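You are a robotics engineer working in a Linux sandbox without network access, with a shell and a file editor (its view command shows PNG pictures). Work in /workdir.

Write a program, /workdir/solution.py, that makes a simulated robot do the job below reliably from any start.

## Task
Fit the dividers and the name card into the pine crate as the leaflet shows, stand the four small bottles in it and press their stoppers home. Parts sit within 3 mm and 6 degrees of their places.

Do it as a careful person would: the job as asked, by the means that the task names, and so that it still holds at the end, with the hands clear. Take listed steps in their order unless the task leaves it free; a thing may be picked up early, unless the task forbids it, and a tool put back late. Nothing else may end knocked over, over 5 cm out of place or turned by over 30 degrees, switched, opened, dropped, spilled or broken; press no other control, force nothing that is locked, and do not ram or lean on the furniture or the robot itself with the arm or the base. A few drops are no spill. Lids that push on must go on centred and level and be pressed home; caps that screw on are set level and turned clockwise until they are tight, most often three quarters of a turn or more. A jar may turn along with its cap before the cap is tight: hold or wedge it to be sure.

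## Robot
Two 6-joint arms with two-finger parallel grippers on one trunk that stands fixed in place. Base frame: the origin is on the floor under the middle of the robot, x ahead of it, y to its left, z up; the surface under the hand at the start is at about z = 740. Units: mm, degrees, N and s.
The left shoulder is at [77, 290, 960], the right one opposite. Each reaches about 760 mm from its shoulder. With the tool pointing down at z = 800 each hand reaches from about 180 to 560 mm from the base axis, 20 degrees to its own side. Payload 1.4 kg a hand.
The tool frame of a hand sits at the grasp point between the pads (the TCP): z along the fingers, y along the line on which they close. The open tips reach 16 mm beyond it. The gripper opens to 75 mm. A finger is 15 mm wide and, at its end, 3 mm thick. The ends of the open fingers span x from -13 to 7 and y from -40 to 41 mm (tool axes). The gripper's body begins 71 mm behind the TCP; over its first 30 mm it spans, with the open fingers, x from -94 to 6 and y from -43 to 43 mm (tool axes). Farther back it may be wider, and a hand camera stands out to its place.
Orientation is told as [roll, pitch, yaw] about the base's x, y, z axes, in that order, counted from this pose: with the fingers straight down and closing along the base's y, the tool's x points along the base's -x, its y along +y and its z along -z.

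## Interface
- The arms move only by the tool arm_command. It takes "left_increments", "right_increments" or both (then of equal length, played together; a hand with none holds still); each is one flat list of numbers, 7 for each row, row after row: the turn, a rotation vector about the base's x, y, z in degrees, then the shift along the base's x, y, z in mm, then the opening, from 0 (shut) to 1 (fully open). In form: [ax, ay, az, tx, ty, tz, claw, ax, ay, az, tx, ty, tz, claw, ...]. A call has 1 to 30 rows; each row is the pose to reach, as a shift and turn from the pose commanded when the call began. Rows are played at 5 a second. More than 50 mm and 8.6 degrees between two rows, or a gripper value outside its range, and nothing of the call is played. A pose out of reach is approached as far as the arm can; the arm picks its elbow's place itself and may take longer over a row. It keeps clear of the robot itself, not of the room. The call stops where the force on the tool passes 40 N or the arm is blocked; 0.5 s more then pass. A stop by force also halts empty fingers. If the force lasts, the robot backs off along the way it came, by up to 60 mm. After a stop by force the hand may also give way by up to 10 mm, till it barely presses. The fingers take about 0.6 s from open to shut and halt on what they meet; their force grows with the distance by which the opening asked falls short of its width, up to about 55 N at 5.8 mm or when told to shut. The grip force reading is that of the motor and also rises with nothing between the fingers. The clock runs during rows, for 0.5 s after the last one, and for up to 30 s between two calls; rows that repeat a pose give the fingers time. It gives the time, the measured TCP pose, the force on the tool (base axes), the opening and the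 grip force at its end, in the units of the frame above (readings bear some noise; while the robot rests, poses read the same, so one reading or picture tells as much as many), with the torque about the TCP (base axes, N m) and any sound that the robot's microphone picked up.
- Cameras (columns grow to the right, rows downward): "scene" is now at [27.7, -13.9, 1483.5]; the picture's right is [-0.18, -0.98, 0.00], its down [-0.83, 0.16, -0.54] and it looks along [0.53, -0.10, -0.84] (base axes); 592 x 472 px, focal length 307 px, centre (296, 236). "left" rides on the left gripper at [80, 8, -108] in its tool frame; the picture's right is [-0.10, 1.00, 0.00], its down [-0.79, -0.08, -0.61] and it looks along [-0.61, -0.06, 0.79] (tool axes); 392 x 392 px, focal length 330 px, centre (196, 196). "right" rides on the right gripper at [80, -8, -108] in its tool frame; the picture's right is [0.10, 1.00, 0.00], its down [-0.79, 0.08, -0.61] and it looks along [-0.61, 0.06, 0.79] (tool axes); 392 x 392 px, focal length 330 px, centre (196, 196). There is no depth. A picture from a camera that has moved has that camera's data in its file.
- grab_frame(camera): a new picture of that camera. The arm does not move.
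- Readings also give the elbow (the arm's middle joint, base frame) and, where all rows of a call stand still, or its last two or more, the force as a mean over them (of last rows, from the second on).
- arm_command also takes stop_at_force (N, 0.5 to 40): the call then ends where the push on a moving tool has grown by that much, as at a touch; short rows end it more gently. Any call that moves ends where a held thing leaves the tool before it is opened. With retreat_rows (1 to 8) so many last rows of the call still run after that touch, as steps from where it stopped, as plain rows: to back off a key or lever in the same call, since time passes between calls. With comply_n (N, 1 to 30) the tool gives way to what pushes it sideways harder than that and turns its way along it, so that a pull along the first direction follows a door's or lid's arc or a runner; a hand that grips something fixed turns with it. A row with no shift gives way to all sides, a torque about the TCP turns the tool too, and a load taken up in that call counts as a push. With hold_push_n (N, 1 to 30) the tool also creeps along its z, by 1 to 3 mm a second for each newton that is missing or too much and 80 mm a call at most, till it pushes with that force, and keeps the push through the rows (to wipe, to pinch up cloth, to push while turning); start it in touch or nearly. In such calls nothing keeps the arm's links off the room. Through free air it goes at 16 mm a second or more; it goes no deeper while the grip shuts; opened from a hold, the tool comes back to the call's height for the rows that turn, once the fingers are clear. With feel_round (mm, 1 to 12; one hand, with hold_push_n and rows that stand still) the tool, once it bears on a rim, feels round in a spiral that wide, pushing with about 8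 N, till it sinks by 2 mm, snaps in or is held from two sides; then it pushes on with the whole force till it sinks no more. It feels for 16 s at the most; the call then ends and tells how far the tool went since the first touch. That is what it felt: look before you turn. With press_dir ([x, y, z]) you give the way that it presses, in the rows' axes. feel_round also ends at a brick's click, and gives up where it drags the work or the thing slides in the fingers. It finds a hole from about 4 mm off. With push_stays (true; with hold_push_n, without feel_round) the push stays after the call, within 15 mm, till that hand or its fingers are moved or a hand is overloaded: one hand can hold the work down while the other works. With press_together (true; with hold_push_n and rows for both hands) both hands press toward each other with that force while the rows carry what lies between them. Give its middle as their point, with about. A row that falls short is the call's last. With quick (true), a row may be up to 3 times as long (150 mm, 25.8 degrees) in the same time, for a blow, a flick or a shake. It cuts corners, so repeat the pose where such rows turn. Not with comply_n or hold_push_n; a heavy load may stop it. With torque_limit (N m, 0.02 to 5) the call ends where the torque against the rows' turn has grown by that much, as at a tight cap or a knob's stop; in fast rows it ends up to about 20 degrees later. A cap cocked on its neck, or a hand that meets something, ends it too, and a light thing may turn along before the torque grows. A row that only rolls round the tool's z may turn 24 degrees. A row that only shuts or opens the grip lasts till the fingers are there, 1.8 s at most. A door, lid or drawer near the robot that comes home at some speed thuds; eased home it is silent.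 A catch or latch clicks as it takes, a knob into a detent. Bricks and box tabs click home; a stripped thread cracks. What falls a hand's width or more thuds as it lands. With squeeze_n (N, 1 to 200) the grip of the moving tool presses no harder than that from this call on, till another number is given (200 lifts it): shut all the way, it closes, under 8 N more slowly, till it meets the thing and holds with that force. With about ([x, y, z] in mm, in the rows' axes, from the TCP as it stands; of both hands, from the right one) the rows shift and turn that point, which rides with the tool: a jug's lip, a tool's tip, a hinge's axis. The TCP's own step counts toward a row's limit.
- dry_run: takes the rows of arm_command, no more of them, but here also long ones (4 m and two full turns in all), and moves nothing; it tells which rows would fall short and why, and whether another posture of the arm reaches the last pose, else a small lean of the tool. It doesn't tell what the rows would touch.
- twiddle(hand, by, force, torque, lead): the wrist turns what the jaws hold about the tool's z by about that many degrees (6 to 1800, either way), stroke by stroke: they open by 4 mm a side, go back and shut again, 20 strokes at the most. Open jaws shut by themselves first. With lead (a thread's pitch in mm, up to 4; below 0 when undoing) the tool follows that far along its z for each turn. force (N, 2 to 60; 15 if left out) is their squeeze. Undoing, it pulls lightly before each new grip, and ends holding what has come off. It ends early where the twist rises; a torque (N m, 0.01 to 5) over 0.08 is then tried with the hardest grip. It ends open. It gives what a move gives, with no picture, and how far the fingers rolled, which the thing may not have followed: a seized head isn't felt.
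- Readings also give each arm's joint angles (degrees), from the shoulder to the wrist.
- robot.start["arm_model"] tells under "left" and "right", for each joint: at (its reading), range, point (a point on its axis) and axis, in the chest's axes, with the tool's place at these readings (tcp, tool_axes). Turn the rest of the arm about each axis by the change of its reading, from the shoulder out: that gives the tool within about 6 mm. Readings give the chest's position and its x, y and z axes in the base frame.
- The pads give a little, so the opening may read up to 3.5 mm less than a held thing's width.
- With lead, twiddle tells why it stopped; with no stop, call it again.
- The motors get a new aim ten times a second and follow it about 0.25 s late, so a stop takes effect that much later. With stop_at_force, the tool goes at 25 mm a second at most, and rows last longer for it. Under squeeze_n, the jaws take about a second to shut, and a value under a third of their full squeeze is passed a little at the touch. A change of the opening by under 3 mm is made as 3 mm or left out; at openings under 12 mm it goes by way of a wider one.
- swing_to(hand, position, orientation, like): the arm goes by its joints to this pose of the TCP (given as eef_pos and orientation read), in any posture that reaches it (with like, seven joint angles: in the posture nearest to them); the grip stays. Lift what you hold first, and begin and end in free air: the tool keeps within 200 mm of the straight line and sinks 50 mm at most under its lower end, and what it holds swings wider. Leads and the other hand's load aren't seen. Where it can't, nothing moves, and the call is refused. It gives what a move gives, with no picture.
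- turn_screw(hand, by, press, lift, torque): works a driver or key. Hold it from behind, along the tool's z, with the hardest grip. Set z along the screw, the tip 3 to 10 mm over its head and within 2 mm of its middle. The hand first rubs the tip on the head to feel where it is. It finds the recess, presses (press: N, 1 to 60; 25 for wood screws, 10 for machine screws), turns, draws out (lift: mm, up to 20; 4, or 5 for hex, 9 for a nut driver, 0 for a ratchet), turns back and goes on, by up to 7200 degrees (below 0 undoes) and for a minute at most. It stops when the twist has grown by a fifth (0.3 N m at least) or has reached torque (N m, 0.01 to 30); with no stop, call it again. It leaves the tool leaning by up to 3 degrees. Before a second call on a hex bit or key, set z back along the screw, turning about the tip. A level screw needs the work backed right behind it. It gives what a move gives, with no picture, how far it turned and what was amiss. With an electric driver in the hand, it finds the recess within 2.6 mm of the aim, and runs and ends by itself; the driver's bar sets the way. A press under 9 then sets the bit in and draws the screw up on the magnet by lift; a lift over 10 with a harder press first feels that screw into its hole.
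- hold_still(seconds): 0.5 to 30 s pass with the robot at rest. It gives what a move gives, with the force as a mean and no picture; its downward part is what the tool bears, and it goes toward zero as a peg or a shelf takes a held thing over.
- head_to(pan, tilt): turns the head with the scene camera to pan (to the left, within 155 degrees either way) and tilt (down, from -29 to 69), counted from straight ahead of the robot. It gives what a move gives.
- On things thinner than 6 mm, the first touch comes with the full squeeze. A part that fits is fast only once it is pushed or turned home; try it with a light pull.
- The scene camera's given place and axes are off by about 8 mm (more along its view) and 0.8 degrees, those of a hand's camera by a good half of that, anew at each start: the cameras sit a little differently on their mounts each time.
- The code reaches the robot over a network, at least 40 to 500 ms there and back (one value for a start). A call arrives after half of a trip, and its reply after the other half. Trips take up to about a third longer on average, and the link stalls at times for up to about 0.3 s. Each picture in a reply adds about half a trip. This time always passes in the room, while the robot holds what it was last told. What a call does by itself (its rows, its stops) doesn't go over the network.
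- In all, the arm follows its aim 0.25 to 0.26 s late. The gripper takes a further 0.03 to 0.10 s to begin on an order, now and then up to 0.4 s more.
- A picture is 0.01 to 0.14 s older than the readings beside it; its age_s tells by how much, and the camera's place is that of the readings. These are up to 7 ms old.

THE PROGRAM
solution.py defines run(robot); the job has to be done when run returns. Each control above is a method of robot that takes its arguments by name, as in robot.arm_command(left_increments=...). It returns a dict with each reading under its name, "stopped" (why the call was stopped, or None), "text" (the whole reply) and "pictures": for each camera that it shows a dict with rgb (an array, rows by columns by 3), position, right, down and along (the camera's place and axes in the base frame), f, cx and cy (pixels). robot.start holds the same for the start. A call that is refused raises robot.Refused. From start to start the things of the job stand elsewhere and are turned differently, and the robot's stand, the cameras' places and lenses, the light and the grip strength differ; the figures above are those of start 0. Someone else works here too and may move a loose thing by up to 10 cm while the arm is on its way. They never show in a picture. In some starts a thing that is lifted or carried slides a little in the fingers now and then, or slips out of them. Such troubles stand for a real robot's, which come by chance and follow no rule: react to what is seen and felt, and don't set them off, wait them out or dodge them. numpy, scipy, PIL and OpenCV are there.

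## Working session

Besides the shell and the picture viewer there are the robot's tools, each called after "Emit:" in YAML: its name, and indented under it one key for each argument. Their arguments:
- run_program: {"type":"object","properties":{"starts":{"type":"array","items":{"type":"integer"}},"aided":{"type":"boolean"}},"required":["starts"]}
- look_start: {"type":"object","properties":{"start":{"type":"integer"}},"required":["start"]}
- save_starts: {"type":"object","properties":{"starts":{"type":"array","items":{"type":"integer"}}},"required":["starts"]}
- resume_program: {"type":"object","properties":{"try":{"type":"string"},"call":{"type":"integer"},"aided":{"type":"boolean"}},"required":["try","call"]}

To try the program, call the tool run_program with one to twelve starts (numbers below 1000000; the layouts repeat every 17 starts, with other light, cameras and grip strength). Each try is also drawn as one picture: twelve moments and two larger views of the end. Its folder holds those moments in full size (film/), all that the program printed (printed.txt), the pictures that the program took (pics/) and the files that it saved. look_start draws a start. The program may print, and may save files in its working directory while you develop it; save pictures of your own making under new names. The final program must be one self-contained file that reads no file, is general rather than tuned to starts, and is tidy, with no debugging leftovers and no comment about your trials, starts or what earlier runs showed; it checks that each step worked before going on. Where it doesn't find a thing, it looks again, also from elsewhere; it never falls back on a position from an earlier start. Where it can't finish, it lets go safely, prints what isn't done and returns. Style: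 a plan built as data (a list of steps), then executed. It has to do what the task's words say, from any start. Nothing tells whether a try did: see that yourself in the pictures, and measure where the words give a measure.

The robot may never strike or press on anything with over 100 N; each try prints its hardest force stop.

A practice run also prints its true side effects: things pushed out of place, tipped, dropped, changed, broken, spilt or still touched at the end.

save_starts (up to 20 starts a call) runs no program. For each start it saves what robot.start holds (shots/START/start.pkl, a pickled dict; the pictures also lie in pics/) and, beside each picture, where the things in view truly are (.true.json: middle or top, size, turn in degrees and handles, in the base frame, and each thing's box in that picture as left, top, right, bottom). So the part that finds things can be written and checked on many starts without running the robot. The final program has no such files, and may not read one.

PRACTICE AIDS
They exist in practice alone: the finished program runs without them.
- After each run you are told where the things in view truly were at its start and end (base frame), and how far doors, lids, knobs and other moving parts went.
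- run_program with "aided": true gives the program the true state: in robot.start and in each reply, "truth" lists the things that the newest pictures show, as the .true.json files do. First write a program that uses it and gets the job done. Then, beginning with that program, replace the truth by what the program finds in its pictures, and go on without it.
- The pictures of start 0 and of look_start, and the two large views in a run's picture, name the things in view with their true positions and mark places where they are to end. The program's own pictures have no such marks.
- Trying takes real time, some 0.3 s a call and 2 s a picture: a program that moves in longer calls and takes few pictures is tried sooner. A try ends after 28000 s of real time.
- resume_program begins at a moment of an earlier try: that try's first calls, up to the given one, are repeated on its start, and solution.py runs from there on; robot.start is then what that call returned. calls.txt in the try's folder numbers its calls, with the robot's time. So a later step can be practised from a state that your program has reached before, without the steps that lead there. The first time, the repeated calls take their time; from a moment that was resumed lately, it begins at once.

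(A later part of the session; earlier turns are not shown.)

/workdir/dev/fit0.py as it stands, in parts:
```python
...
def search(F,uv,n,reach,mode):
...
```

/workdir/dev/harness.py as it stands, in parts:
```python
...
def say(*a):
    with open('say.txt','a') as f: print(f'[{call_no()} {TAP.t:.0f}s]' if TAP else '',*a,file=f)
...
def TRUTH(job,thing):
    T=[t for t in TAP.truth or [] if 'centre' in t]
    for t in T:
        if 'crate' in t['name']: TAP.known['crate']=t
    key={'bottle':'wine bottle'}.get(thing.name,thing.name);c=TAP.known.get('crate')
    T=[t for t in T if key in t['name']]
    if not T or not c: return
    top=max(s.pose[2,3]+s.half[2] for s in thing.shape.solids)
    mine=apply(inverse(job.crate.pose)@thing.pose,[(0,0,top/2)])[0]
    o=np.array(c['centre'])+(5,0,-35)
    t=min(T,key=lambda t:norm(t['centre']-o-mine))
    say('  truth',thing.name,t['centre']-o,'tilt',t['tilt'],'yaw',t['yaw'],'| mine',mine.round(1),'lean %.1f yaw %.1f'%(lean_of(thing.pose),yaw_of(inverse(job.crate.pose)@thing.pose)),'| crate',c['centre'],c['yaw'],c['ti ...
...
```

```bash
cd /workdir/runs/009_start37; cut -c1-260 say.txt | head -120
```

```text
[7 12s] survey [(array([ 348., -125.,  749.]), 0, 0.88), (array([522.,  10., 750.]), 0, 0.88), (array([ 515., -170.,  749.]), 0, 0.88), (array([ 311., -251.,  750.]), 0, 0.88)]
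[7 12s] survey [(array([376.,  13., 749.]), 0, 1.0), (array([296.,  49., 749.]), 0, 1.0), (array([321., 100., 749.]), 0, 1.0), (array([ 475., -273.,  739.]), 0, 0.99)]
[9 23s] cal left [0.59]
[11 28s] cal left [0.79 0.84]
[13 33s] cal left [0.79 0.84 0.89]
[15 40s] cal left [0.79 0.84 0.89 0.88]
[18 57s] cal right [0.84]
[20 64s] cal right [0.84 0.88]
[22 69s] cal right [0.84 0.88 0.97]
[25 78s] cal right [0.84 0.88 0.97 0.91]
[27 90s] ===== fit the long divider
[27 90s] plan long divider [414. 377. 749.] [('left', 0, array([ -0., -31.,  69.]), 0)]
[30 96s] gauge ['long divider'] n [[51]] sup [0.98] x [[-0.1, 0.7, -0.0, -2.6, -0.2, -1.1]]
[32 100s] gauge ['long divider'] n [[50, 15]] sup [0.6] x [[0.0, -0.0, 0.0, 0.0, 0.0, -0.1]]
[34 104s] gauge ['long divider'] n [[19, 43, 34]] sup [0.68] x [[0.1, -0.7, 0.2, 0.2, 0.2, -0.2]]
[34 104s] grip off [ 0.59 -0.18 -0.23 -0.1   0.73  0.72]
[35 107s] closed 4.3 [0.4  0.25 0.72]
[36 110s] lifted 4.3 [-1.33 -0.21 -2.88]
[37 110s] gauge ['long divider'] n [[37]] sup [0.84] x [[-0.3, 1.2, 0.1, -0.4, -0.1, -0.4]]
[39 120s] observer 49 1.0 1.0 [-105. -262.  183.]
[42 127s] gauge ['long divider', 'crate'] n [[32, 122], [119, 129]] sup [0.93 0.84] x [[0.2, 0.1, 0.2, -1.8, 0.1, 0.0], [-0.3, 0.2, 0.1, -0.8, 1.2, 0.1], [0.5, -1.8, -0.1, -0.2, 0.2, -1.2]]
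[42 127s]   truth long divider [-315.   42.   36.] tilt 1 yaw 91.0 | mine [ -3.1   0.7 124.5] lean 1.5 yaw -179.3 | crate [741.0, 99.0, 873.0] -85.0 0
[42 127s] offset [[4.4, 0.2, 78.0], [2.8, 0.1, 81.0]] lag [-1.54  1.9   0.03] trim [0. 0. 0. 0. 0. 0.] F [-2.4  1.2  0. ]
[46 134s] gauge ['long divider', 'crate'] n [[32, 113], [136, 130]] sup [0.89 0.9 ] x [[-0.0, 0.2, -0.2, 0.4, -0.9, -0.7], [-0.0, 0.1, -0.2, 0.9, -0.6, 0.2], [0.0, -0.1, -0.0, 0.0, 0.0, -0.1]]
[46 134s]   truth long divider [-311.   41.   23.] tilt 0 yaw 90.0 | mine [  0.2  -0.7 111.1] lean 0.2 yaw 179.9 | crate [741.0, 99.0, 873.0] -85.0 0
[46 134s] offset [[-0.1, 0.8, 66.0], [0.0, 0.8, 66.2]] lag [0.01 0.32 0.24] trim [ 0.01 -0.05 -0.06 -0.   -0.   -0.02] F [-0.1  0.5 -0.8]
[51 145s] gauge ['long divider', 'crate'] n [[32, 112], [138, 127]] sup [0.88 0.89] x [[-0.1, -0.0, -0.1, 0.1, -0.3, 0.1], [-0.1, 0.1, 0.0, 0.1, 0.0, 0.2], [0.0, 0.1, -0.0, 0.0, 0.0, -0.1]]
[51 145s]   truth long divider [-312.   41.   24.] tilt 1 yaw 90.0 | mine [ -0.2  -0.1 112.3] lean 0.1 yaw 179.9 | crate [741.0, 99.0, 873.0] -85.0 0
[51 145s] offset [[0.2, 0.1, 67.2], [0.5, 0.1, 67.4]] lag [-0.41  0.22  0.76] trim [ 0.   -0.1   0.04 -0.18  0.02 -0.05] F [-1.3  0.1 -0.2]
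[52 149s] offset [[-1.2, 0.5, 60.7], [-1.2, 0.5, 60.8]] lag [ 1.23 -0.48  0.44] trim [ 0.   -0.1   0.04 -0.18  0.02 -0.05] F [ 1.4 -1.2  0.7]
[53 152s] offset [[0.3, 0.2, 53.4], [0.4, 0.2, 53.3]] lag [-0.37 -0.25  0.04] trim [ 0.   -0.1   0.04 -0.18  0.02 -0.05] F [-1.7  0.7 -0.7]
[55 152s] gauge ['long divider', 'crate'] n [[28, 117], [154, 148]] sup [0.92 0.97] x [[-0.1, -0.0, 0.1, 0.1, 0.3, -0.1], [-0.0, -0.0, 0.1, -0.3, -0.0, 0.0], [-0.0, -0.0, -0.0, -0.1, -0.0, 0.1]]
[55 152s]   truth long divider [-312.   41.   10.] tilt 1 yaw 90.0 | mine [-0.2 -0.1 98.3] lean 0.1 yaw -179.9 | crate [741.0, 99.0, 873.0] -85.0 0
[55 152s] offset [[0.3, 0.2, 53.2], [0.1, 0.2, 53.3]] lag [-0.37 -0.25  0.04] trim [ 0.   -0.1   0.04 -0.18  0.02 -0.05] F [-1.7  0.7 -0.7]
[56 156s] offset [[-0.8, 0.2, 41.3], [-0.5, 0.2, 41.3]] lag [ 0.68 -0.17  0.02] trim [ 0.   -0.1   0.04 -0.18  0.02 -0.05] F [-1.4 -0.3  0.2]
[58 156s] gauge ['long divider', 'crate'] n [[23, 106], [146, 152]] sup [0.88 0.95] x [[-0.0, 0.1, -0.2, -0.3, -0.4, -0.0], [0.1, -0.1, 0.0, -0.1, -0.2, 0.1], [0.0, 0.2, -0.0, 0.0, 0.0, 0.0]]
[58 156s]   truth long divider [-311.   41.   -2.] tilt 1 yaw 90.0 | mine [ 0.3 -0.4 86.2] lean 0.2 yaw 179.7 | crate [741.0, 99.0, 873.0] -85.0 0
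[58 156s] offset [[-0.5, 0.3, 41.4], [0.1, 0.3, 40.9]] lag [ 0.68 -0.17  0.02] trim [ 0.   -0.1   0.04 -0.18  0.02 -0.05] F [-1.4 -0.3  0.2]
[59 162s] offset [[0.6, -0.1, 7.5], [0.5, -0.1, 7.4]] lag [-0.54  0.08 -0.57] trim [ 0.   -0.1   0.04 -0.18  0.02 -0.05] F [-0.9  1.2 -0.6]
[61 162s] gauge ['long divider', 'crate'] n [[12, 82], [121, 127]] sup [0.9  0.89] x [[-0.1, 0.1, 0.0, 0.6, 0.4, 0.3], [-0.0, -0.1, 0.1, -0.1, -0.3, 0.0], [-0.4, -0.4, -0.0, -0.3, -0.0, 0.6]]
[61 162s]   truth long divider [-311.   41.  -36.] tilt 1 yaw 90.0 | mine [ 0.2 -0.1 52.4] lean 0.5 yaw -179.9 | crate [741.0, 99.0, 873.0] -85.0 0
[61 162s] offset [[-0.4, 0.4, 6.9], [-0.6, 0.4, 7.9]] lag [-0.54  0.08 -0.57] trim [ 0.   -0.1   0.04 -0.18  0.02 -0.05] F [-0.9  1.2 -0.6]
[62 166s] offset [[-0.2, 0.4, -0.4], [-0.4, 0.4, 0.0]] lag [ 0.28 -0.44  0.82] trim [ 0.   -0.1   0.04 -0.18  0.02 -0.05] F [-1.6  0.   0.8]
[64 166s] gauge ['long divider', 'crate'] n [[11, 72], [112, 118]] sup [0.87 0.86] x [[-0.1, -0.0, -0.0, 0.5, -0.3, -0.4], [0.0, 0.0, -0.0, 0.0, 0.0, -0.2], [0.2, 0.3, 0.1, 0.3, 0.0, -0.4]]
[64 166s]   truth long divider [-311.   41.  -43.] tilt 1 yaw 90.0 | mine [ 0.5 -0.2 44.7] lean 0.2 yaw 179.9 | crate [741.0, 99.0, 873.0] -85.0 0
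[64 166s] offset [[-0.5, 0.2, -0.3], [-0.3, 0.2, -0.4]] lag [ 0.28 -0.44  0.82] trim [ 0.   -0.1   0.04 -0.18  0.02 -0.05] F [-1.6  0.   0.8]
[69 173s] gauge ['long divider', 'crate'] n [[38, 108], [150, 160]] sup [0.93 0.96] x [[0.0, 0.1, -0.1, -1.2, 0.1, 0.1], [0.0, -0.0, 0.0, -0.2, -0.1, -0.1], [-0.2, 0.1, 0.0, -0.4, -1.7, 0.3]]
[69 173s]   truth long divider [-311.   41.  -44.] tilt 0 yaw 90.0 | mine [ 0.1 -1.7 44.9] lean 0.4 yaw 179.9 | crate [741.0, 99.0, 873.0] -85.0 0
[69 173s] ===== fit the short divider
[69 173s] plan short divider [504. 378. 749.] [('left', 0, array([-0., 29., 69.]), 0)]
[73 186s] gauge ['short divider'] n [[28]] sup [1.] x [[-0.0, -0.0, 0.1, 0.3, 0.9, 0.7]]
[75 191s] gauge ['short divider'] n [[24, 30]] sup [0.95] x [[-0.0, -0.1, -0.1, -0.1, -0.2, 0.2]]
[77 195s] gauge ['short divider'] n [[22, 32, 19]] sup [0.66] x [[-0.0, -0.4, 0.3, 0.4, -1.0, -0.1]]
[77 195s] grip off [ 0.54  0.05 -0.42  0.17 -0.91 -0.36]
[78 198s] closed 4.3 [-0.35 -0.78 -0.1 ]
[79 200s] lifted 4.3 [-0.97 -0.92 -2.33]
[80 200s] gauge ['short divider'] n [[17]] sup [0.71] x [[-0.0, -0.2, -0.0, -0.0, -0.1, 0.1]]
[81 207s] observer 5 0.9090909090909091 0.97 [ -13. -305.   83.]
[84 210s] gauge ['short divider', 'crate'] n [[25, 104], [116, 186]] sup [0.93 0.96] x [[-0.0, 0.2, 0.0, -6.1, -0.5, 0.7], [-0.1, 0.1, 0.3, -1.3, 1.4, 0.3], [-0.5, -0.3, -0.1, -1.5, 0.2, 1.5]]
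[84 210s]   truth short divider [-315.   40.   47.] tilt 0 yaw -180.0 | mine [ -3.7  -0.6 135.2] lean 0.7 yaw -89.5 | crate [741.0, 99.0, 873.0] -85.0 0
[84 210s] offset [[0.7, -3.5, 89.9], [-0.3, -3.5, 90.6]] lag [ 0.99 -0.45  1.07] trim [0. 0. 0. 0. 0. 0.] F [-0.6  0.3 -0.7]
[89 221s] gauge ['short divider', 'crate'] n [[23, 98], [113, 131]] sup [0.95 0.96] x [[-0.0, -0.2, -0.0, -0.2, -0.2, -0.1], [0.0, 0.0, -0.0, 0.1, 0.1, -0.3], [0.4, 0.2, -0.0, -0.7, -0.0, 0.1]]
[89 221s]   truth short divider [-311.   40.   35.] tilt 0 yaw 180.0 | mine [  0.2  -0.6 123. ] lean 0.4 yaw -90.0 | crate [741.0, 99.0, 873.0] -85.0 0
[89 221s] offset [[0.8, 0.1, 78.1], [0.9, 0.1, 78.0]] lag [-0.29 -0.1  -0.8 ] trim [ 0.01 -0.22  0.11 -0.08  0.01  0.  ] F [-1.2 -0.2 -0.7]
[93 228s] gauge ['short divider', 'crate'] n [[24, 100], [113, 134]] sup [0.95 0.96] x [[-0.0, -0.0, 0.1, -0.2, -0.1, -0.0], [-0.1, 0.0, -0.0, 0.2, -0.2, 0.2], [-0.1, 0.1, 0.0, -0.2, -0.0, 0.1]]
[93 228s]   truth short divider [-312.   41.   36.] tilt 0 yaw 180.0 | mine [ -0.4  -0.1 123.9] lean 0.2 yaw -90.0 | crate [741.0, 99.0, 873.0] -85.0 0
[93 228s] offset [[0.1, -0.4, 79.1], [0.0, -0.4, 78.8]] lag [-0.28  0.    0.01] trim [ 0.02 -0.16 -0.05  0.12 -0.03 -0.01] F [-1.3  0.6 -0.4]
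[94 232s] offset [[-0.2, -0.0, 73.8], [-0.2, -0.0, 73.7]] lag [-0.    0.24  0.75] trim [ 0.02 -0.16 -0.05  0.12 -0.03 -0.01] F [-0.6 -0.5 -0.9]
[95 236s] offset [[-0.3, 0.2, 66.8], [-0.3, 0.2, 66.9]] lag [0.21 0.3  0.86] trim [ 0.02 -0.16 -0.05  0.12 -0.03 -0.01] F [-1.7  0.2 -0.1]
[97 236s] gauge ['short divider', 'crate'] n [[22, 97], [112, 114]] sup [0.94 0.95] x [[0.0, -0.1, 0.0, 0.6, 0.3, 0.3], [-0.0, -0.0, -0.0, -0.0, 0.1, 0.2], [0.1, 0.1, 0.1, -0.2, -0.1, 0.1]]
[97 236s]   truth short divider [-310.   41.   24.] tilt 0 yaw 180.0 | mine [  1.    0.5 112. ] lean 0.2 yaw -90.0 | crate [741.0, 99.0, 873.0] -85.0 0
[97 236s] offset [[-0.4, 1.0, 67.0], [-0.4, 1.0, 67.1]] lag [0.21 0.3  0.86] trim [ 0.02 -0.16 -0.05  0.12 -0.03 -0.01] F [-1.7  0.2 -0.1]
[98 240s] offset [[-0.7, -0.7, 54.7], [-0.5, -0.7, 54.6]] lag [-0.69  0.59  0.66] trim [ 0.02 -0.16 -0.05  0.12 -0.03 -0.01] F [-0.9  0.4  0.1]
[100 240s] gauge ['short divider', 'crate'] n [[24, 92], [111, 114]] sup [0.91 0.97] x [[-0.0, -0.1, -0.0, 1.0, -0.3, -0.2], [0.0, 0.0, 0.1, -0.0, -0.1, -0.0], [0.1, -0.0, -0.0, -0.1, 0.0, -0.1]]
[100 240s]   truth short divider [-311.   41.   11.] tilt 0 yaw 180.0 | mine [ 0.5  0.3 99.5] lean 0.2 yaw -90.1 | crate [741.0, 99.0, 873.0] -85.0 0
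[100 240s] offset [[-0.3, 0.6, 54.4], [-0.1, 0.6, 54.6]] lag [-0.69  0.59  0.66] trim [ 0.02 -0.16 -0.05  0.12 -0.03 -0.01] F [-0.9  0.4  0.1]
[101 246s] offset [[0.1, -0.6, 8.5], [0.4, -0.6, 8.3]] lag [-0.54 -0.25  0.41] trim [ 0.02 -0.16 -0.05  0.12 -0.03 -0.01] F [ 1.5 -0.7 -0.5]
[103 246s] gauge ['short divider', 'crate'] n [[24, 48], [90, 146]] sup [0.73 0.94] x [[0.0, -0.0, -0.0, 1.1, 0.1, 0.0], [-0.1, 0.0, 0.1, 0.0, -0.1, 0.1], [-0.0, 2.3, 0.2, -0.4, -0.1, 1.1]]
[103 246s]   truth short divider [-310.   41.  -35.] tilt 0 yaw 180.0 | mine [-0.3 -0.1 53.4] lean 2.4 yaw -90.3 | crate [741.0, 99.0, 873.0] -85.0 0
[103 246s] offset [[-0.2, -1.8, 10.8], [0.3, -1.9, 6.1]] lag [-0.54 -0.24  0.41] trim [ 0.02 -0.16 -0.05  0.12 -0.03 -0.01] F [ 1.5 -0.7 -0.5]
[104 250s] offset [[-0.5, -3.1, 0.9], [-0.4, -3.1, -0.2]] lag [-3.12  0.37  1.32] trim [ 0.02 -0.16 -0.05  0.12 -0.03 -0.01] F [ 0.2 -0.3 -0.3]
[106 250s] gauge ['short divider', 'crate'] n [[31, 46], [69, 151]] sup [0.82 0.87] x [[0.1, 0.1, -0.0, 0.5, -0.1, -0.6], [0.1, 0.1, -0.1, 0.7, 0.3, -0.6], [-0.0, -1.4, -0.1, 1.2, 0.0, -1.2]]
[106 250s]   truth short divider [-311.   41.  -43.] tilt 1 yaw -180.0 | mine [-2.7  0.4 45.3] lean 0.8 yaw -90.0 | crate [741.0, 99.0, 873.0] -85.0 0
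[106 250s] offset [[-0.4, -2.2, -0.5], [-0.5, -2.2, 1.1]] lag [-3.12  0.37  1.32] trim [ 0.02 -0.16 -0.05  0.12 -0.03 -0.01] F [ 0.2 -0.3 -0.3]
[111 257s] gauge ['short divider', 'crate'] n [[39, 60], [110, 179]] sup [0.85 0.97] x [[0.0, -0.1, 0.0, 0.5, -0.2, 0.1], [-0.0, -0.1, 0.0, -0.4, -0.1, 0.6], [0.2, 0.4, -0.1, 0.1, 0.2, -0.8]]
[111 257s]   truth short divider [-311.   41.  -44.] tilt 0 yaw 180.0 | mine [-2.4  0.4 44.5] lean 0.5 yaw -90.1 | crate [741.0, 99.0, 873.0] -85.0 0
[111 257s] ===== put the name card in its pocket
[111 257s] plan name card [334. 376. 749.] [('left', 0, array([-0., 13., 51.]), 0)]
[114 266s] gauge ['name card'] n [[52]] sup [0.79] x [[0.0, -0.1, 0.4, -1.9, 0.9, -0.3]]
[116 270s] gauge ['name card'] n [[51, 25]] sup [0.79] x [[0.0, 0.5, -0.0, -0.2, -0.5, 0.3]]
[118 274s] gauge ['name card'] n [[51, 24, 53]] sup [0.82] x [[-0.1, -0.1, -0.0, -0.0, -0.4, -0.4]]
[118 274s] grip off [-0.02 -0.16  0.14 -0.37  0.13  0.42]
[119 277s] closed 2.0 [-0.25 -0.23 -0.06]
[120 279s] lifted 2.0 [ 0.66  0.1  -0.43]
[121 279s] gauge ['name card'] n [[33]] sup [0.89] x [[-0.5, 0.2, 0.2, 0.2, -0.3, -0.1]]
[122 285s] observer 42 0.8181818181818182 0.97 [   9. -313.   97.]
[125 287s] gauge ['name card', 'crate'] n [[31, 57], [54, 175]] sup [0.86 0.96] x [[-0.1, 0.0, 0.1, -1.2, 1.0, -0.1], [-0.2, 0.1, 0.4, -1.5, 1.3, -0.0], [-0.1, -0.3, -0.6, 0.6, 0.2, -0.9]]
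[125 287s]   truth name card [-383.   44.   12.] tilt 1 yaw -90.0 | mine [-71.5   2.8 100.6] lean 0.3 yaw 0.8 | crate [741.0, 99.0, 873.0] -85.0 0
[125 287s] offset [[-0.4, 2.7, 30.8], [-1.3, 2.7, 30.5]] lag [ 0.01  1.5  -0.35] trim [0. 0. 0. 0. 0. 0.] F [-1.6  0.8 -1.1]
[130 298s] gauge ['name card', 'crate'] n [[28, 53], [34, 167]] sup [0.79 0.91] x [[0.0, -0.1, 0.0, -0.5, -1.3, 0.2], [-0.0, -0.0, 0.0, 0.4, -0.5, 0.6], [0.6, 0.2, 0.0, 0.3, 0.3, -0.5]]
[130 298s]   truth name card [-382.   40.    1.] tilt 1 yaw -91.0 | mine [-71.1  -0.6  90. ] lean 0.5 yaw 0.0 | crate [741.0, 99.0, 873.0] -85.0 0
[130 298s] offset [[-0.6, -0.6, 19.9], [-0.6, -0.6, 20.0]] lag [0.12 0.19 0.28] trim [ 0.04 -0.13  0.08 -0.14  0.03 -0.03] F [-1.   1.1 -0.5]
[133 302s] gauge ['name card', 'crate'] n [[30, 49], [39, 167]] sup [0.77 0.92] x [[0.1, 0.1, -0.2, 0.0, 0.6, -0.1], [-0.0, 0.0, -0.0, -0.1, 0.2, -0.0], [-0.3, -0.4, -0.3, -0.4, 0.2, 0.4]]
[133 302s]   truth name card [-381.   41.   -1.] tilt 0 yaw -91.0 | mine [-70.3  -0.3  88.5] lean 0.4 yaw 0.1 | crate [741.0, 99.0, 873.0] -85.0 0
[133 302s] offset [[0.5, -0.5, 18.7], [0.4, -0.5, 18.3]] lag [ 0.11 -0.47 -0.12] trim [ 0.04 -0.13  0.08 -0.14  0.03 -0.03] F [-0.7  0.4 -0.2]
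[136 306s] gauge ['name card', 'crate'] n [[34, 58], [35, 161]] sup [0.89 0.89] x [[0.1, 0.1, -0.2, -0.1, -0.1, 0.1], [0.0, 0.0, 0.0, 0.0, -0.0, -0.1], [-0.6, 0.6, -0.3, -0.0, 0.0, 0.3]]
[136 306s]   truth name card [-382.   41.    0.] tilt 0 yaw -91.0 | mine [-70.9   0.1  88.9] lean 0.9 yaw 0.1 | crate [741.0, 99.0, 873.0] -85.0 0
[136 306s] offset [[0.1, 0.4, 18.5], [0.0, 0.4, 19.3]] lag [-0.27 -0.03  0.26] trim [ 0.04 -0.13  0.08 -0.14  0.03 -0.03] F [-0.7  0.2  0.1]
[137 311s] offset [[0.1, -0.4, 13.4], [0.1, -0.4, 13.2]] lag [ 0.12 -0.43  0.31] trim [ 0.04 -0.13  0.08 -0.14  0.03 -0.03] F [-0.3 -0.5  0. ]
[138 314s] offset [[1.0, 0.1, 6.4], [1.0, 0.1, 6.3]] lag [1.01 0.07 0.35] trim [ 0.04 -0.13  0.08 -0.14  0.03 -0.03] F [ 0.6 -0.4 -0.8]
[140 314s] gauge ['name card', 'crate'] n [[19, 39], [38, 159]] sup [0.85 0.88] x [[0.1, 0.0, -0.0, 0.4, 0.1, -0.2], [-0.0, 0.0, -0.0, 0.0, 0.1, -0.0], [-0.0, -1.7, 0.4, -0.2, 0.0, -0.3]]
[140 314s]   truth name card [-381.   41.  -12.] tilt 1 yaw -91.0 | mine [-69.5  -0.7  76.8] lean 1.7 yaw -0.3 | crate [741.0, 99.0, 873.0] -85.0 0
[140 314s] offset [[1.1, -1.5, 7.8], [1.5, -1.5, 5.9]] lag [1.   0.07 0.35] trim [ 0.04 -0.13  0.08 -0.14  0.03 -0.03] F [ 0.6 -0.4 -0.8]
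[141 318s] offset [[0.9, -1.2, 1.4], [0.9, -1.2, 1.0]] lag [ 0.92 -1.23  2.19] trim [ 0.04 -0.13  0.08 -0.14  0.03 -0.03] F [-0.7  0.1  0.5]
[143 318s] gauge ['name card', 'crate'] n [[19, 33], [29, 156]] sup [0.84 0.87] x [[-0.0, -0.0, 0.2, 0.1, 0.3, 0.6], [-0.0, -0.0, -0.0, 0.2, -0.2, 0.1], [0.2, -0.3, -0.3, 0.0, 0.2, -0.0]]
[143 318s]   truth name card [-381.   41.  -18.] tilt 1 yaw -90.0 | mine [-69.6  -0.9  71.9] lean 0.7 yaw 0.4 | crate [741.0, 99.0, 873.0] -85.0 0
[143 318s] offset [[1.4, -1.2, 2.3], [1.0, -1.2, 1.6]] lag [ 0.92 -1.23  2.19] trim [ 0.04 -0.13  0.08 -0.14  0.03 -0.03] F [-0.7  0.1  0.5]
[148 325s] gauge ['name card', 'crate'] n [[41, 54], [28, 160]] sup [0.72 0.89] x [[0.0, -0.2, 0.1, -0.2, -0.1, -0.5], [0.0, 0.0, 0.0, 0.1, -0.1, -0.0], [-0.4, 0.2, -0.1, -0.6, 0.8, -0.0]]
[148 325s]   truth name card [-381.   41.  -18.] tilt 0 yaw -90.0 | mine [-70.    0.1  71.9] lean 1.1 yaw 0.3 | crate [741.0, 99.0, 873.0] -85.0 0
[148 325s] ===== stand the back left bottle in the crate
```

View /workdir/runs/009_start37/film.png

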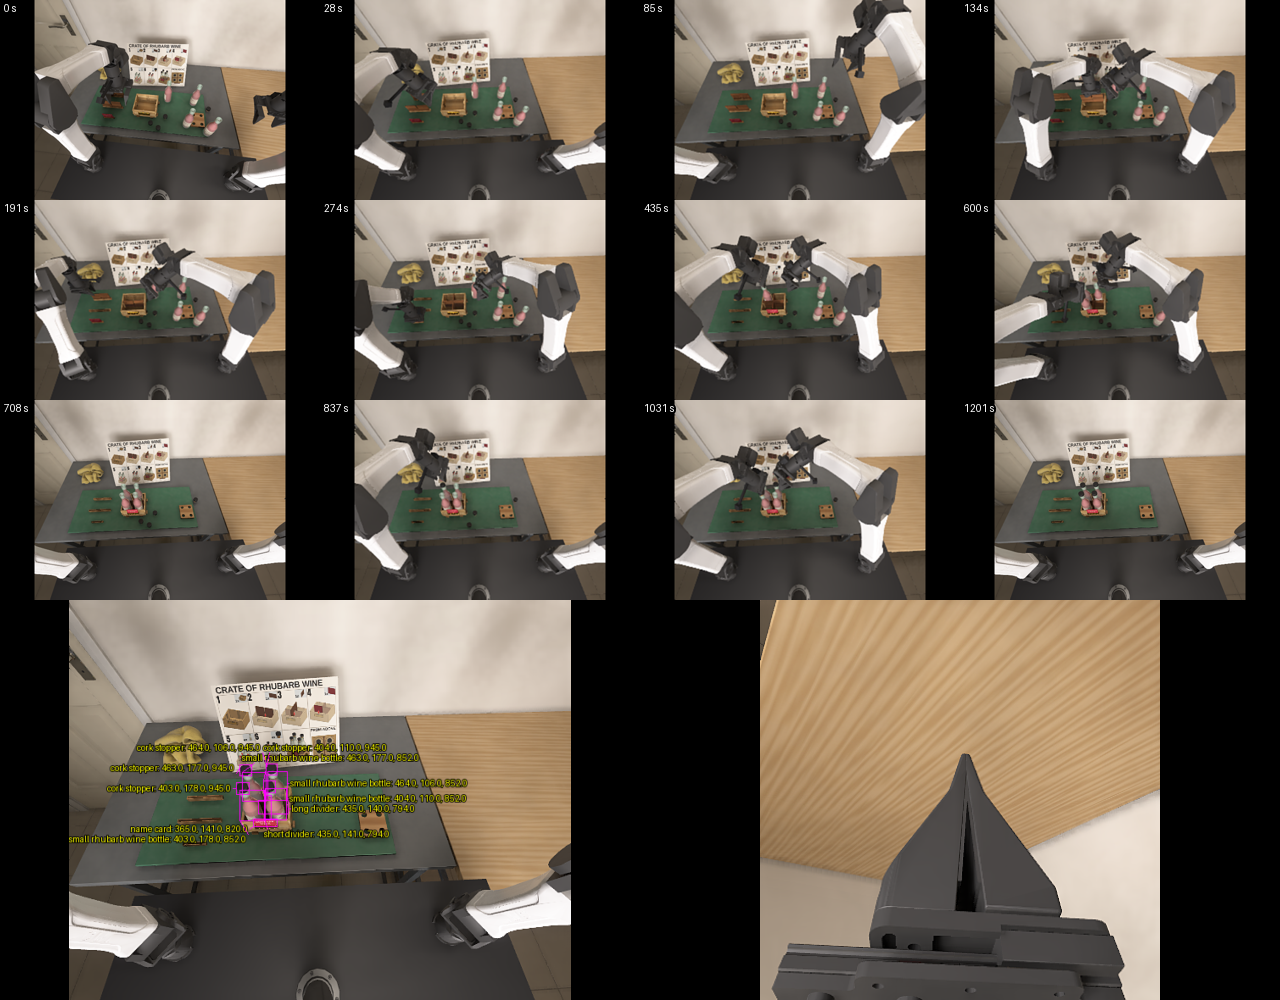

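```bash
cd /workdir; sed -i "s/if 'crate' in t\['name'\]/if 'bottle crate' in t['name']/" dev/harness.py; cat > dev/rd.py <<'E'
"""rd.py run from to [regex]: condensed say.txt"""
import sys,re,glob
f=glob.glob(f'/workdir/runs/{sys.argv[1]}*/say.txt')[0];a,b=int(sys.argv[2]),int(sys.argv[3]);n=0
for l in open(f):
    m=re.match(r'\[(\d+) \d+s\] ',l)
    if m: n=int(m[1]);l=f'{n} '+l[m.end():]
    if not a<=n<=b or (len(sys.argv)>4 and not re.search(sys.argv[4],l)): continue
    l=re.sub(r' trim \[.*?\]| \| crate \[.*','',l.rstrip());l=re.sub(r'-0\.0\b','0.0',l);l=re.sub(r'\.0\b','',l);l=re.sub(r',? +',' ',l).replace("'",'').replace('[ ','[').replace(' ]',']')
    print(l[:230])
E
python3 dev/rd.py 009_start37 148 345 'offset|truth|===|plan|observer|closed|lifted' | awk '!(/offset/ && prev ~ /offset/ && $1==p1){print} {prev=$0;p1=$1}' | head -150
```

```text
148 truth name card [-381. 41. -18.] tilt 0 yaw -90 | mine [-70. 0.1 71.9] lean 1.1 yaw 0.3
148 ===== stand the back left bottle in the crate
148 plan bottle [522. 10. 750.] [(left 25 array([-2. 0. 180.]) 0)]
159 closed 26.5 [-0.47 -0.14 -1.07]
160 lifted 26.5 [0.51 0.07 -1.62]
162 observer 66 0.9411764705882353 1 [-6. -277. 101.]
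165 truth bottle [-282. 73. 103.] tilt 1 yaw 141 | mine [28.6 32.5 192.2] lean 0.7 yaw -20.2
165 offset [[-1.9 -2.5 89.3]] lag [1.46 0.28 0.29] F [-0.6 0.2 -3.5]
170 truth bottle [-280. 75. 92.] tilt 0 yaw 142 | mine [31.2 34.6 181.2] lean 0.2 yaw -19.8
170 offset [[0.9 0 78.2]] lag [0.98 -0.9 -0.06] F [2.8 -0.7 -2.8]
175 truth bottle [-281. 76. 93.] tilt 0 yaw 141 | mine [29.4 35.9 182.1] lean 0.1 yaw -20
175 offset [[-1.1 0.9 79.1]] lag [-1.21 1.15 0.12] F [-1.3 0.5 -3.5]
180 truth bottle [-281. 74. 93.] tilt 1 yaw 141 | mine [30.3 34.4 181.4] lean 0 yaw -20.1
180 offset [[0.3 -0.2 78.4]] lag [0.31 -0.21 -0.53] F [-0.9 0.9 -2.9]
181 offset [[-1.1 0.1 74]] lag [-0.96 0.46 1.] F [-1.2 -0.5 -4.9]
182 offset [[1.2 -0.8 67.5]] lag [0.87 -1.19 1.46] F [0.5 0.2 -3.8]
184 truth bottle [-280. 74. 82.] tilt 0 yaw 141 | mine [30.6 34.1 170.6] lean 0.3 yaw -20.2
184 offset [[0.9 -0.8 67.6]] lag [0.86 -1.2 1.47] F [0.5 0.2 -3.8]
185 offset [[0.2 -0.3 54.4]] lag [0.15 -0.33 0.42] F [0.7 -0.6 -3.]
187 truth bottle [-280. 74. 69.] tilt 0 yaw 141 | mine [30.9 34.2 156.8] lean 0.2 yaw -20
187 offset [[0.7 -0.4 53.8]] lag [0.15 -0.34 0.42] F [0.7 -0.6 -3.]
188 offset [[-0.7 -0.9 8.1]] lag [-0.94 -0.63 0.13] F [-0.8 0.8 -4.3]
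190 truth bottle [-281. 75. 23.] tilt 0 yaw 141 | mine [29.7 34.9 111.3] lean 0.2 yaw -20.1
190 offset [[-0.7 -0.1 8.3]] lag [-0.94 -0.63 0.13] F [-0.8 0.8 -4.3]
191 offset [[-4.2 -0.2 -1.6]] lag [-3.99 1.21 -0.57] F [-1. 0.9 0.3]
193 truth bottle [-283. 77. 14.] tilt 1 yaw 141 | mine [27.6 36.5 102.7] lean 0.6 yaw -20
193 offset [[-3.9 1.3 -0.3]] lag [-3.99 1.2 -0.57] F [-1. 0.9 0.3]
198 truth bottle [-283. 78. 14.] tilt 0 yaw 142 | mine [27.3 37.5 102.5] lean 0.4 yaw -20
198 ===== stand the back right bottle in the crate
198 plan bottle [348. -125. 749.] [(left 25 array([-2. 0. 180.]) 0)]
208 closed 25.7 [-0.35 -0.11 -0.33]
209 lifted 25.7 [0.41 -0.55 -2.88]
211 observer 67 0.9411764705882353 1 [32. -285. 107.]
214 truth bottle [-284. 5. 103.] tilt 0 yaw -144 | mine [26.6 -33.8 191.3] lean 0.2 yaw -40.3
214 offset [[-2.9 -1.4 88.3]] lag [0.2 0.49 0.31] F [-1.5 0.2 -3.3]
219 truth bottle [-280. 4. 92.] tilt 0 yaw -144 | mine [30.2 -34.2 180.] lean 0.3 yaw -40
219 offset [[0 0 77]] lag [0.16 -0.62 -0.97] F [4.4 -2.5 0.2]
220 offset [[-0.5 0.6 73.8]] lag [-0.01 0.78 0.84] F [0.3 0.7 -3.8]
221 offset [[-1.6 0 67.3]] lag [-1.23 1.04 1.27] F [-1.9 0.2 -5.2]
223 truth bottle [-281. 4. 83.] tilt 1 yaw -144 | mine [29.2 -34.6 171.2] lean 0.2 yaw -40
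223 offset [[-0.4 -0.5 68.2]] lag [-1.23 1.04 1.26] F [-1.9 0.2 -5.2]
224 offset [[-0.6 0.7 55.3]] lag [-0.04 0.89 1.27] F [0. -0.5 -3.6]
226 truth bottle [-280. 5. 70.] tilt 1 yaw -144 | mine [30. -33.5 157.5] lean 0.3 yaw -39.9
226 offset [[-0.9 1.2 54.5]] lag [-0.04 0.89 1.27] F [0. -0.5 -3.6]
227 offset [[-1 -0.1 8.3]] lag [-0.8 0.52 0.28] F [-0.8 -0.4 -2.7]
229 truth bottle [-280. 4. 24.] tilt 1 yaw -144 | mine [29.5 -35.2 111.9] lean 0.7 yaw -40.1
229 offset [[-1.2 -1.1 8.9]] lag [-0.8 0.52 0.28] F [-0.8 -0.4 -2.7]
230 offset [[-4 -1.4 -2]] lag [-3.96 1.47 -0.95] F [-0.9 0.5 -1.1]
232 truth bottle [-282. 6. 14.] tilt 1 yaw -145 | mine [27.7 -33.2 101.8] lean 0.6 yaw -40
232 offset [[-3.6 -1 -1.2]] lag [-3.96 1.47 -0.95] F [-0.9 0.5 -1.1]
237 truth bottle [-281. 7. 14.] tilt 0 yaw -145 | mine [27.9 -32. 101.4] lean 0.9 yaw -40
237 ===== stand the front left bottle in the crate
237 plan bottle [515. -170. 749.] [(left 50 array([-2. 0. 180.]) 0)]
247 closed 25.7 [0.94 0.86 0.2]
248 lifted 25.7 [-1.55 1.94 -7.65]
251 observer 80 0.9411764705882353 1 [53. -248. 161.]
254 truth bottle [-281. 7. 14.] tilt 0 yaw -145 | mine [-31.9 33.1 187.7] lean 1 yaw -20.4
254 offset [[-2.7 -1.4 84.7]] lag [-3.74 1.25 -3.05] F [0.3 0.9 -2.9]
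259 truth bottle [-281. 7. 14.] tilt 0 yaw -145 | mine [-30.2 34.2 180.6] lean 0.3 yaw -19.9
259 offset [[-0.4 -0.3 77.6]] lag [-0.52 -0.14 -0.9] F [-0.2 -0.9 -3.9]
260 offset [[0.8 -0.2 73.6]] lag [0.67 -0.4 0.6] F [0.4 -0.8 -3.2]
261 offset [[0.2 0.5 66.6]] lag [0.4 0.4 0.63] F [-0.2 -0.3 -3.1]
263 truth bottle [-281. 7. 14.] tilt 0 yaw -145 | mine [-29.8 34.4 169.8] lean 0.5 yaw -20.1
263 offset [[0.2 0.7 66.8]] lag [0.4 0.4 0.63] F [-0.2 -0.3 -3.1]
264 offset [[0.1 0.5 54.2]] lag [0.3 0.41 0.19] F [-0.3 -0.6 -3.8]
266 truth bottle [-281. 7. 14.] tilt 0 yaw -145 | mine [-29.6 34. 157.4] lean 0.2 yaw -20
266 offset [[0.9 0 54.4]] lag [0.3 0.41 0.19] F [-0.3 -0.6 -3.8]
267 offset [[-1.1 0 7.9]] lag [-1.09 0.33 -0.14] F [0.2 0.2 -4.]
269 truth bottle [-281. 7. 14.] tilt 0 yaw -145 | mine [-30.4 32.7 111.6] lean 0.3 yaw -20
269 offset [[0 -2.4 8.6]] lag [-1.09 0.33 -0.14] F [0.2 0.2 -4.]
270 offset [[-3.7 0.3 -0.6]] lag [-3.39 1.52 0.41] F [-0.2 -0.5 3.]
272 truth bottle [-281. 7. 14.] tilt 0 yaw -145 | mine [-31.7 35.8 103.1] lean 0.2 yaw -20.3
272 offset [[-2 0.9 0.1]] lag [-3.39 1.51 0.41] F [-0.2 -0.5 3.]
277 truth bottle [-281. 7. 14.] tilt 0 yaw -145 | mine [-31.9 35.8 103.] lean 0.1 yaw -20.3
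277 ===== stand the front right bottle in the crate
277 plan bottle [311. -251. 750.] [(left 40 array([-2. 0. 180.]) 0)]
287 closed 26.5 [0.09 -0.35 0.23]
288 lifted 26.5 [-0.16 -0.74 -4.73]
291 observer 44 0.8823529411764706 0.99 [78. -283. 57.]
294 truth bottle [-281. 7. 14.] tilt 0 yaw -145 | mine [-35.2 -36.3 185.9] lean 1.3 yaw 9.9
294 offset [[-7.4 -0.1 82.9]] lag [-3.6 -0.43 -4.79] F [0.9 -0.9 -2.7]
299 truth bottle [-281. 7. 14.] tilt 0 yaw -145 | mine [-30.5 -35. 182.3] lean 0.2 yaw 9.9
299 offset [[-0.2 0 79.3]] lag [0.15 -0.28 0.03] F [0. 0.7 -3.7]
300 offset [[0.4 -0.1 73.5]] lag [0.44 -0.02 0.52] F [0.6 -0.6 -3.1]
301 offset [[0.7 -0.5 66.7]] lag [0.77 -0.4 0.71] F [0.3 0.1 -3.4]
303 truth bottle [-281. 7. 14.] tilt 0 yaw -145 | mine [-29.3 -35.6 169.6] lean 0.1 yaw 9.9
303 offset [[0.8 -1.2 66.6]] lag [0.77 -0.4 0.71] F [0.3 0.1 -3.4]
304 offset [[-0.1 -0.2 54.6]] lag [-0.04 -0.26 0.64] F [0.2 0.4 -3.9]
306 truth bottle [-281. 7. 14.] tilt 0 yaw -145 | mine [-29.9 -35.2 157.7] lean 0.1 yaw 10.1
306 offset [[0.1 -0.4 54.7]] lag [-0.04 -0.26 0.64] F [0.2 0.4 -3.9]
307 offset [[-0.2 -0.3 8.7]] lag [-0.08 -0.36 0.68] F [-0.5 -0.1 -4.]
309 truth bottle [-281. 7. 14.] tilt 0 yaw -145 | mine [-30.2 -36.5 111.5] lean 1.1 yaw 9.8
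309 offset [[-2.1 -2.6 8.5]] lag [-0.08 -0.35 0.68] F [-0.5 -0.1 -4.]
310 offset [[-5.4 1.5 -1.4]] lag [-5.55 0.5 -0.4] F [-0.9 0.9 0.4]
312 truth bottle [-281. 7. 14.] tilt 0 yaw -145 | mine [-32.6 -32.9 102.4] lean 0.9 yaw 9.5
312 offset [[-3.5 2.9 -0.6]] lag [-5.55 0.49 -0.4] F [-0.9 0.9 0.4]
317 truth bottle [-281. 7. 14.] tilt 0 yaw -145 | mine [-32.4 -33.2 102.4] lean 1.2 yaw 9.5
317 ===== stopper the back left bottle
320 plan stopper [321. 100. 749.] [(left 25 array([-4. 0. 32.]) 0)]
332 closed 27.7 [1.22 -4.49 1.39]
333 lifted 27.7 [0.1 0.18 -1.56]
335 observer 2 0.7142857142857143 0.98 [-106. -243. 76.]
338 truth stopper [-281. 75. 143.] tilt 4 yaw -54 | mine [30.3 34.9 230.9] lean 1.3 yaw -19.8
338 offset [[2.5 -1.8 36.9]] lag [1.98 -0.5 3.27] F [-1.4 -0.3 -0.2]
342 truth stopper [-282. 79. 130.] tilt 3 yaw -54 | mine [29.3 38.2 217.4] lean 1.2 yaw -20.1
342 offset [[0.1 1.9 23.3]] lag [-0.04 -0.07 -0.29] F [-0.8 0.3 -0.7]
345 truth stopper [-283. 78. 130.] tilt 1 yaw -54 | mine [28.4 36. 217.9] lean 0.6 yaw -20.1
345 offset [[0 -0.4 23.8]] lag [0.37 -0.03 -0.04] F [0.6 0.4 -0.4]
```

```bash
cd /workdir; python3 dev/rd.py 009_start37 318 385 | cut -c1-200; echo; python3 dev/rd.py 009_start46 420 461 | cut -c1-200 | tail -32
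```

```text
320 survey [(array([376. 13. 749.]) 0 1) (array([296. 49. 749.]) 0 1) (array([321. 100. 749.]) 0 1) (array([475. -273. 739.]) 0 0.99)]
320 plan stopper [321. 100. 749.] [(left 25 array([-4. 0. 32.]) 0)]
324 gauge [stopper] n [[52]] sup [0.78] x [[0 0.2 0 1.7 1.1 -1.5]]
327 gauge [stopper] n [[27 49]] sup [0.56] x [[-0.1 0 0 0.3 0.8 0.6]]
331 gauge [stopper] n [[26 39 44]] sup [0.51] x [[0.2 0.3 0 -3.6 -1.1 3.1]]
331 grip off [-1.03 0.36 -0.09 1.7 5.63 -2.67]
332 closed 27.7 [1.22 -4.49 1.39]
333 lifted 27.7 [0.1 0.18 -1.56]
334 gauge [stopper] n [[25]] sup [0.58] x [[0 0.3 0.1 -1 -0.3 -0.1]]
335 observer 2 0.7142857142857143 0.98 [-106. -243. 76.]
338 gauge [stopper bottle crate] n [[25 44] [94 95] [9 0]] sup [0.64 0.72 0.45] x [[-0.2 0 0 0.6 -2.7 -1.2] [-0.1 -0.1 0.1 -1.8 1.5 0.5] [-1.2 1 0.6 0 0 0.2] [0.1 0.1 0 0.3 0.3 0]]
338 truth stopper [-281. 75. 143.] tilt 4 yaw -54 | mine [30.3 34.9 230.9] lean 1.3 yaw -19.8
338 offset [[2.5 -1.8 36.9]] lag [1.98 -0.5 3.27] F [-1.4 -0.3 -0.2]
342 gauge [stopper bottle crate] n [[32 42] [71 82] [9 0]] sup [0.7 0.67 0.45] x [[-0.1 0 0.1 0.7 0.1 -0.2] [-0.1 -0.1 0 -0.2 0.3 -0.4] [-1.2 0.3 0.6 0 0 0] [0.1 0 0 0 -0.9 0.1]]
342 truth stopper [-282. 79. 130.] tilt 3 yaw -54 | mine [29.3 38.2 217.4] lean 1.2 yaw -20.1
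342 offset [[0.1 1.9 23.3]] lag [-0.04 -0.07 -0.29] F [-0.8 0.3 -0.7]
345 gauge [stopper bottle crate] n [[31 39] [80 83] [8 0]] sup [0.68 0.7 0.4] x [[0 0 0 -0.5 -0.5 -0.1] [-0.1 0 0 0 0 0.2] [-0.3 0.1 0.2 0 -0.3 0] [0 0 0 -0.1 -0.2 0]]
345 truth stopper [-283. 78. 130.] tilt 1 yaw -54 | mine [28.4 36. 217.9] lean 0.6 yaw -20.1
345 offset [[0 -0.4 23.8]] lag [0.37 -0.03 -0.04] F [0.6 0.4 -0.4]
346 offset [[-0.6 -0.3 18.1]] lag [-0.65 -0.1 0.06] F [-0.5 -0.3 0.6]
347 offset [[-1 -0.2 11.1]] lag [-0.98 0.18 0.15] F [-0.4 1.2 -0.9]
349 gauge [stopper bottle crate] n [[29 33] [78 79] [7 0]] sup [0.77 0.75 0.35] x [[0.1 0 0 0.2 -0.5 0.2] [-0.1 0 0 -0.1 0.1 0] [0 0.1 0 0.1 0 -0.1] [0 0 0 0 -0.1 0]]
349 truth stopper [-283. 78. 118.] tilt 1 yaw -54 | mine [27.7 36.3 205.5] lean 0.8 yaw -20.1
349 offset [[-0.7 -0.4 11.4]] lag [-0.98 0.18 0.15] F [-0.4 1.2 -0.9]
350 offset [[-1.1 -0.5 2.9]] lag [-1.15 -0.11 -1.08] F [-0.3 0.4 -0.3]
352 gauge [stopper bottle crate] n [[27 24] [60 61] [6 0]] sup [0.7 0.77 0.3] x [[0 0.1 0 0.8 -0.3 -0.3] [-0.1 -0.1 0 -0.1 0.4 0] [0.1 0.1 0 0.3 -0.2 -0.5] [0 0 0 0 -0.2 0]]
352 truth stopper [-283. 78. 109.] tilt 1 yaw -54 | mine [27.5 36. 197.] lean 0.9 yaw -19.9
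352 offset [[-0.8 -0.4 2.8]] lag [-1.15 -0.11 -1.07] F [-0.3 0.4 -0.3]
357 gauge [stopper crate] n [[47 51] [6 0]] sup [0.79 0.3] x [[0.1 -0.1 0 -2 0.8 2.2] [0 0 0 0.4 -0.6 0.2] [0.2 -0.1 0 1.4 0.5 -1.1]]
357 truth stopper [-283. 78. 108.] tilt 0 yaw -55 | mine [28.9 36.4 195.9] lean 0.8 yaw -19.9
362 press 3 sunk 0 lag [0.38 0.43 1.83] F [-0.8 -0.5 4.2] extra [0. 0.87 0.75 1.66 0.23 0.05] dq [0.08 -0.42 0.23 -0.3 -0.04 0.12]
363 press 6 sunk 0 lag [-0.4 0.02 0.86] F [-1.6 0.4 5.] extra [0. 1.75 1.5 3.33 0.47 0.09] dq [-0.05 -0.29 0.21 -0.13 0.11 -0.06]
364 press 10 sunk 0 lag [-2.38 0.38 -0.7] F [0. 0.6 10.] extra [0. 2.91 2.5 5.55 0.78 0.15] dq [-0.1 -0.25 0.39 0.14 0.17 -0.08]
365 press 14 sunk -1.2 lag [-3.67 0.54 -1.97] F [0.3 0.1 13.8] extra [0. 4.08 3.5 7.77 1.1 0.21] dq [-0.15 -0.06 0.31 0.53 0.22 -0.1]
366 press 18 sunk -3.7 lag [-4.03 0.71 -1.05] F [1.8 -0.3 18.] extra [0. 5.24 4.5 9.99 1.41 0.27] dq [-0.11 -0.05 0.08 0.86 0.16 -0.14]
367 press 22 sunk -5.2 lag [-5.79 1.13 -1.9] F [1.3 -0.5 22.3] extra [0. 6.41 5.5 12.21 1.72 0.33] dq [-0.12 -0.06 0.18 1.17 0.14 -0.05]
368 press 26 sunk -7.6 lag [-6.15 1.89 -4.28] F [1.8 -0.6 25.6] extra [0. 7.57 6.5 14.43 2.04 0.39] dq [0.03 0.34 0.11 1.36 -0. 0.09]
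369 press 30 sunk -12.4 lag [-6.61 1.31 -1.63] F [1.1 -0.9 31.] extra [0. 8.74 7.49 16.65 2.35 0.45] dq [-0.07 0.15 -0.23 1.8 -0.01 0.09]
370 press 32 sunk -14.6 lag [-6.9 1.14 0.] F [2.5 -0.9 35.] extra [0. 9.32 7.99 17.76 2.51 0.48] dq [-0.13 0.06 -0.49 2.13 0.07 -0.04]
371 press 32 sunk -15 lag [-7.01 1.09 0.18] F [-0.7 -0.4 32.9] extra [0. 9.32 7.99 17.76 2.51 0.48] dq [-0.11 -0.24 -0.09 1.74 -0.01 0.04]
375 gauge [stopper bottle crate] n [[48 55] [51 67] [8 0]] sup [0.84 0.76 0.4] x [[0.2 0 0.1 0.2 0.2 0.4] [0 0.1 0 0.2 -0.2 0.6] [0.3 -0.3 0 0 -0.1 -0.9] [-0.1 0 0 0.6 0.1 0]]
375 truth stopper [-283. 78. 107.] tilt 0 yaw -55 | mine [28.8 36.3 195.] lean 0.7 yaw -19.9
375 truth bottle [-281. 7. 14.] tilt 0 yaw -145 | mine [28.1 36.3 102.7] lean 0.4 yaw -20
375 ===== stopper the back right bottle
375 plan stopper [296. 49. 749.] [(left 25 array([-4. 0. 32.]) 0)]
379 gauge [stopper] n [[63]] sup [0.9] x [[-0.1 -0.2 0 2.2 0.2 0]]
381 gauge [stopper] n [[59 55]] sup [0.81] x [[-0.1 -0.5 0 0.4 -0.1 -0.1]]
383 gauge [stopper] n [[58 51 26]] sup [0.67] x [[-0.3 -0.3 0 0.2 -0.3 -0.2]]
383 grip off [0.04 -0.51 -0.08 -0.97 0.22 -0.22]
384 closed 27.3 [-0.36 0.02 -0.79]
385 lifted 27.3 [0.22 0.64 -1.7]

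446 truth stopper [-303. -1. 125.] tilt 1 yaw 170 | mine [28.9 -36.2 211.5] lean 0.3 yaw -19.9
446 offset [[2.1 0 16.8]] lag [1.95 -1.02 5.71] F [1.1 -1.7 3.1]
449 gauge [stopper bottle crate] n [[42 27] [36 88] [1 0]] sup [0.68 0.53 0.05] x [[0 0 0 0.3 0.1 0] [0 0.1 0 0.4 -0.4 0.2] [-0.1 -0.1 0.1 0 0 0] [0 0 0 0.4 0.1 0]]
449 truth stopper [-305. -1. 132.] tilt 1 yaw 170 | mine [27.4 -35.5 218.8] lean 0.4 yaw -19.9
449 offset [[0.2 0 24]] lag [-0.02 0.04 0.08] F [-1.6 0.4 -0.7]
450 offset [[0.3 0.4 17.3]] lag [0.38 0.27 -0.67] F [-1.9 -0.4 -1.3]
451 offset [[2.2 0.6 16.3]] lag [2.24 -0.2 5.3] F [-4.5 2.7 -1.7]
453 gauge [stopper bottle crate] n [[37 32] [33 83] [1 0]] sup [0.76 0.52 0.05] x [[-0.3 0.2 0 -0.5 -0.1 -0.2] [0 0 0 -0.2 0.4 -0.4] [0.2 0.1 -0.1 0 0.1 0] [0.1 0 0 -0.1 -0.1 0]]
453 truth stopper [-303. -2. 125.] tilt 1 yaw 170 | mine [28.7 -35.6 210.9] lean 0.8 yaw -19.8
453 offset [[1.7 0.7 16.1]] lag [2.26 -0.16 5.3] F [-4.5 2.7 -1.7]
456 gauge [stopper bottle crate] n [[42 27] [34 89] [1 0]] sup [0.69 0.52 0.05] x [[0.1 -0.1 0 0.5 0.4 0.2] [0 0.1 0 0.3 -0.8 0.4] [-0.1 0.1 0.1 -0.1 0 0] [0 0 0 0.3 0.1 0]]
456 truth stopper [-305. -1. 132.] tilt 2 yaw 170 | mine [27.4 -35.5 218.9] lean 0.5 yaw -19.9
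456 offset [[0 0.3 24.2]] lag [-0.18 0.04 -0.03] F [-1.3 0.7 -0.7]
457 offset [[0.1 -0.6 16.9]] lag [-0.1 -0.55 -1.11] F [-1.7 1. -0.9]
458 offset [[3.2 -0.8 16.5]] lag [2.72 -1.83 5.54] F [-1.1 0. 0.3]
460 gauge [stopper bottle crate] n [[39 29] [28 76] [0 0]] sup [0.76 0.47 0.] x [[0 -0.1 0 0.2 -0.1 0.1] [0 0 0 -0.1 0.4 -0.3] [-0.1 0.1 0 0.2 0 -0.3] [0 0 0 -0.1 -0.1 0]]
460 truth stopper [-302. -2. 125.] tilt 1 yaw 170 | mine [29.7 -37.4 211.5] lean 1 yaw -19.9
460 offset [[3.1 -0.7 16.8]] lag [2.71 -1.83 5.53] F [-1.1 0. 0.3]
460 Traceback (most recent call last):
 File "solution.py" line 1661 in run
 try: body(TAP)
 ~~~~^^^^^
 File "solution.py" line 1682 in body
 job.fit_part(*step)
 ~~~~~~~~~~~~^^^^^^^
 File "solution.py" line 1411 in fit_part
 self.insert(thing moves[-1] seat)
 ~~~~~~~~~~~^^^^^^^^^^^^^^^^^^^^^^^^
 File "solution.py" line 1503 in insert
 raise Trouble(f"the {thing.name} does not go in")
<run_path>.Trouble: the stopper does not go in
```

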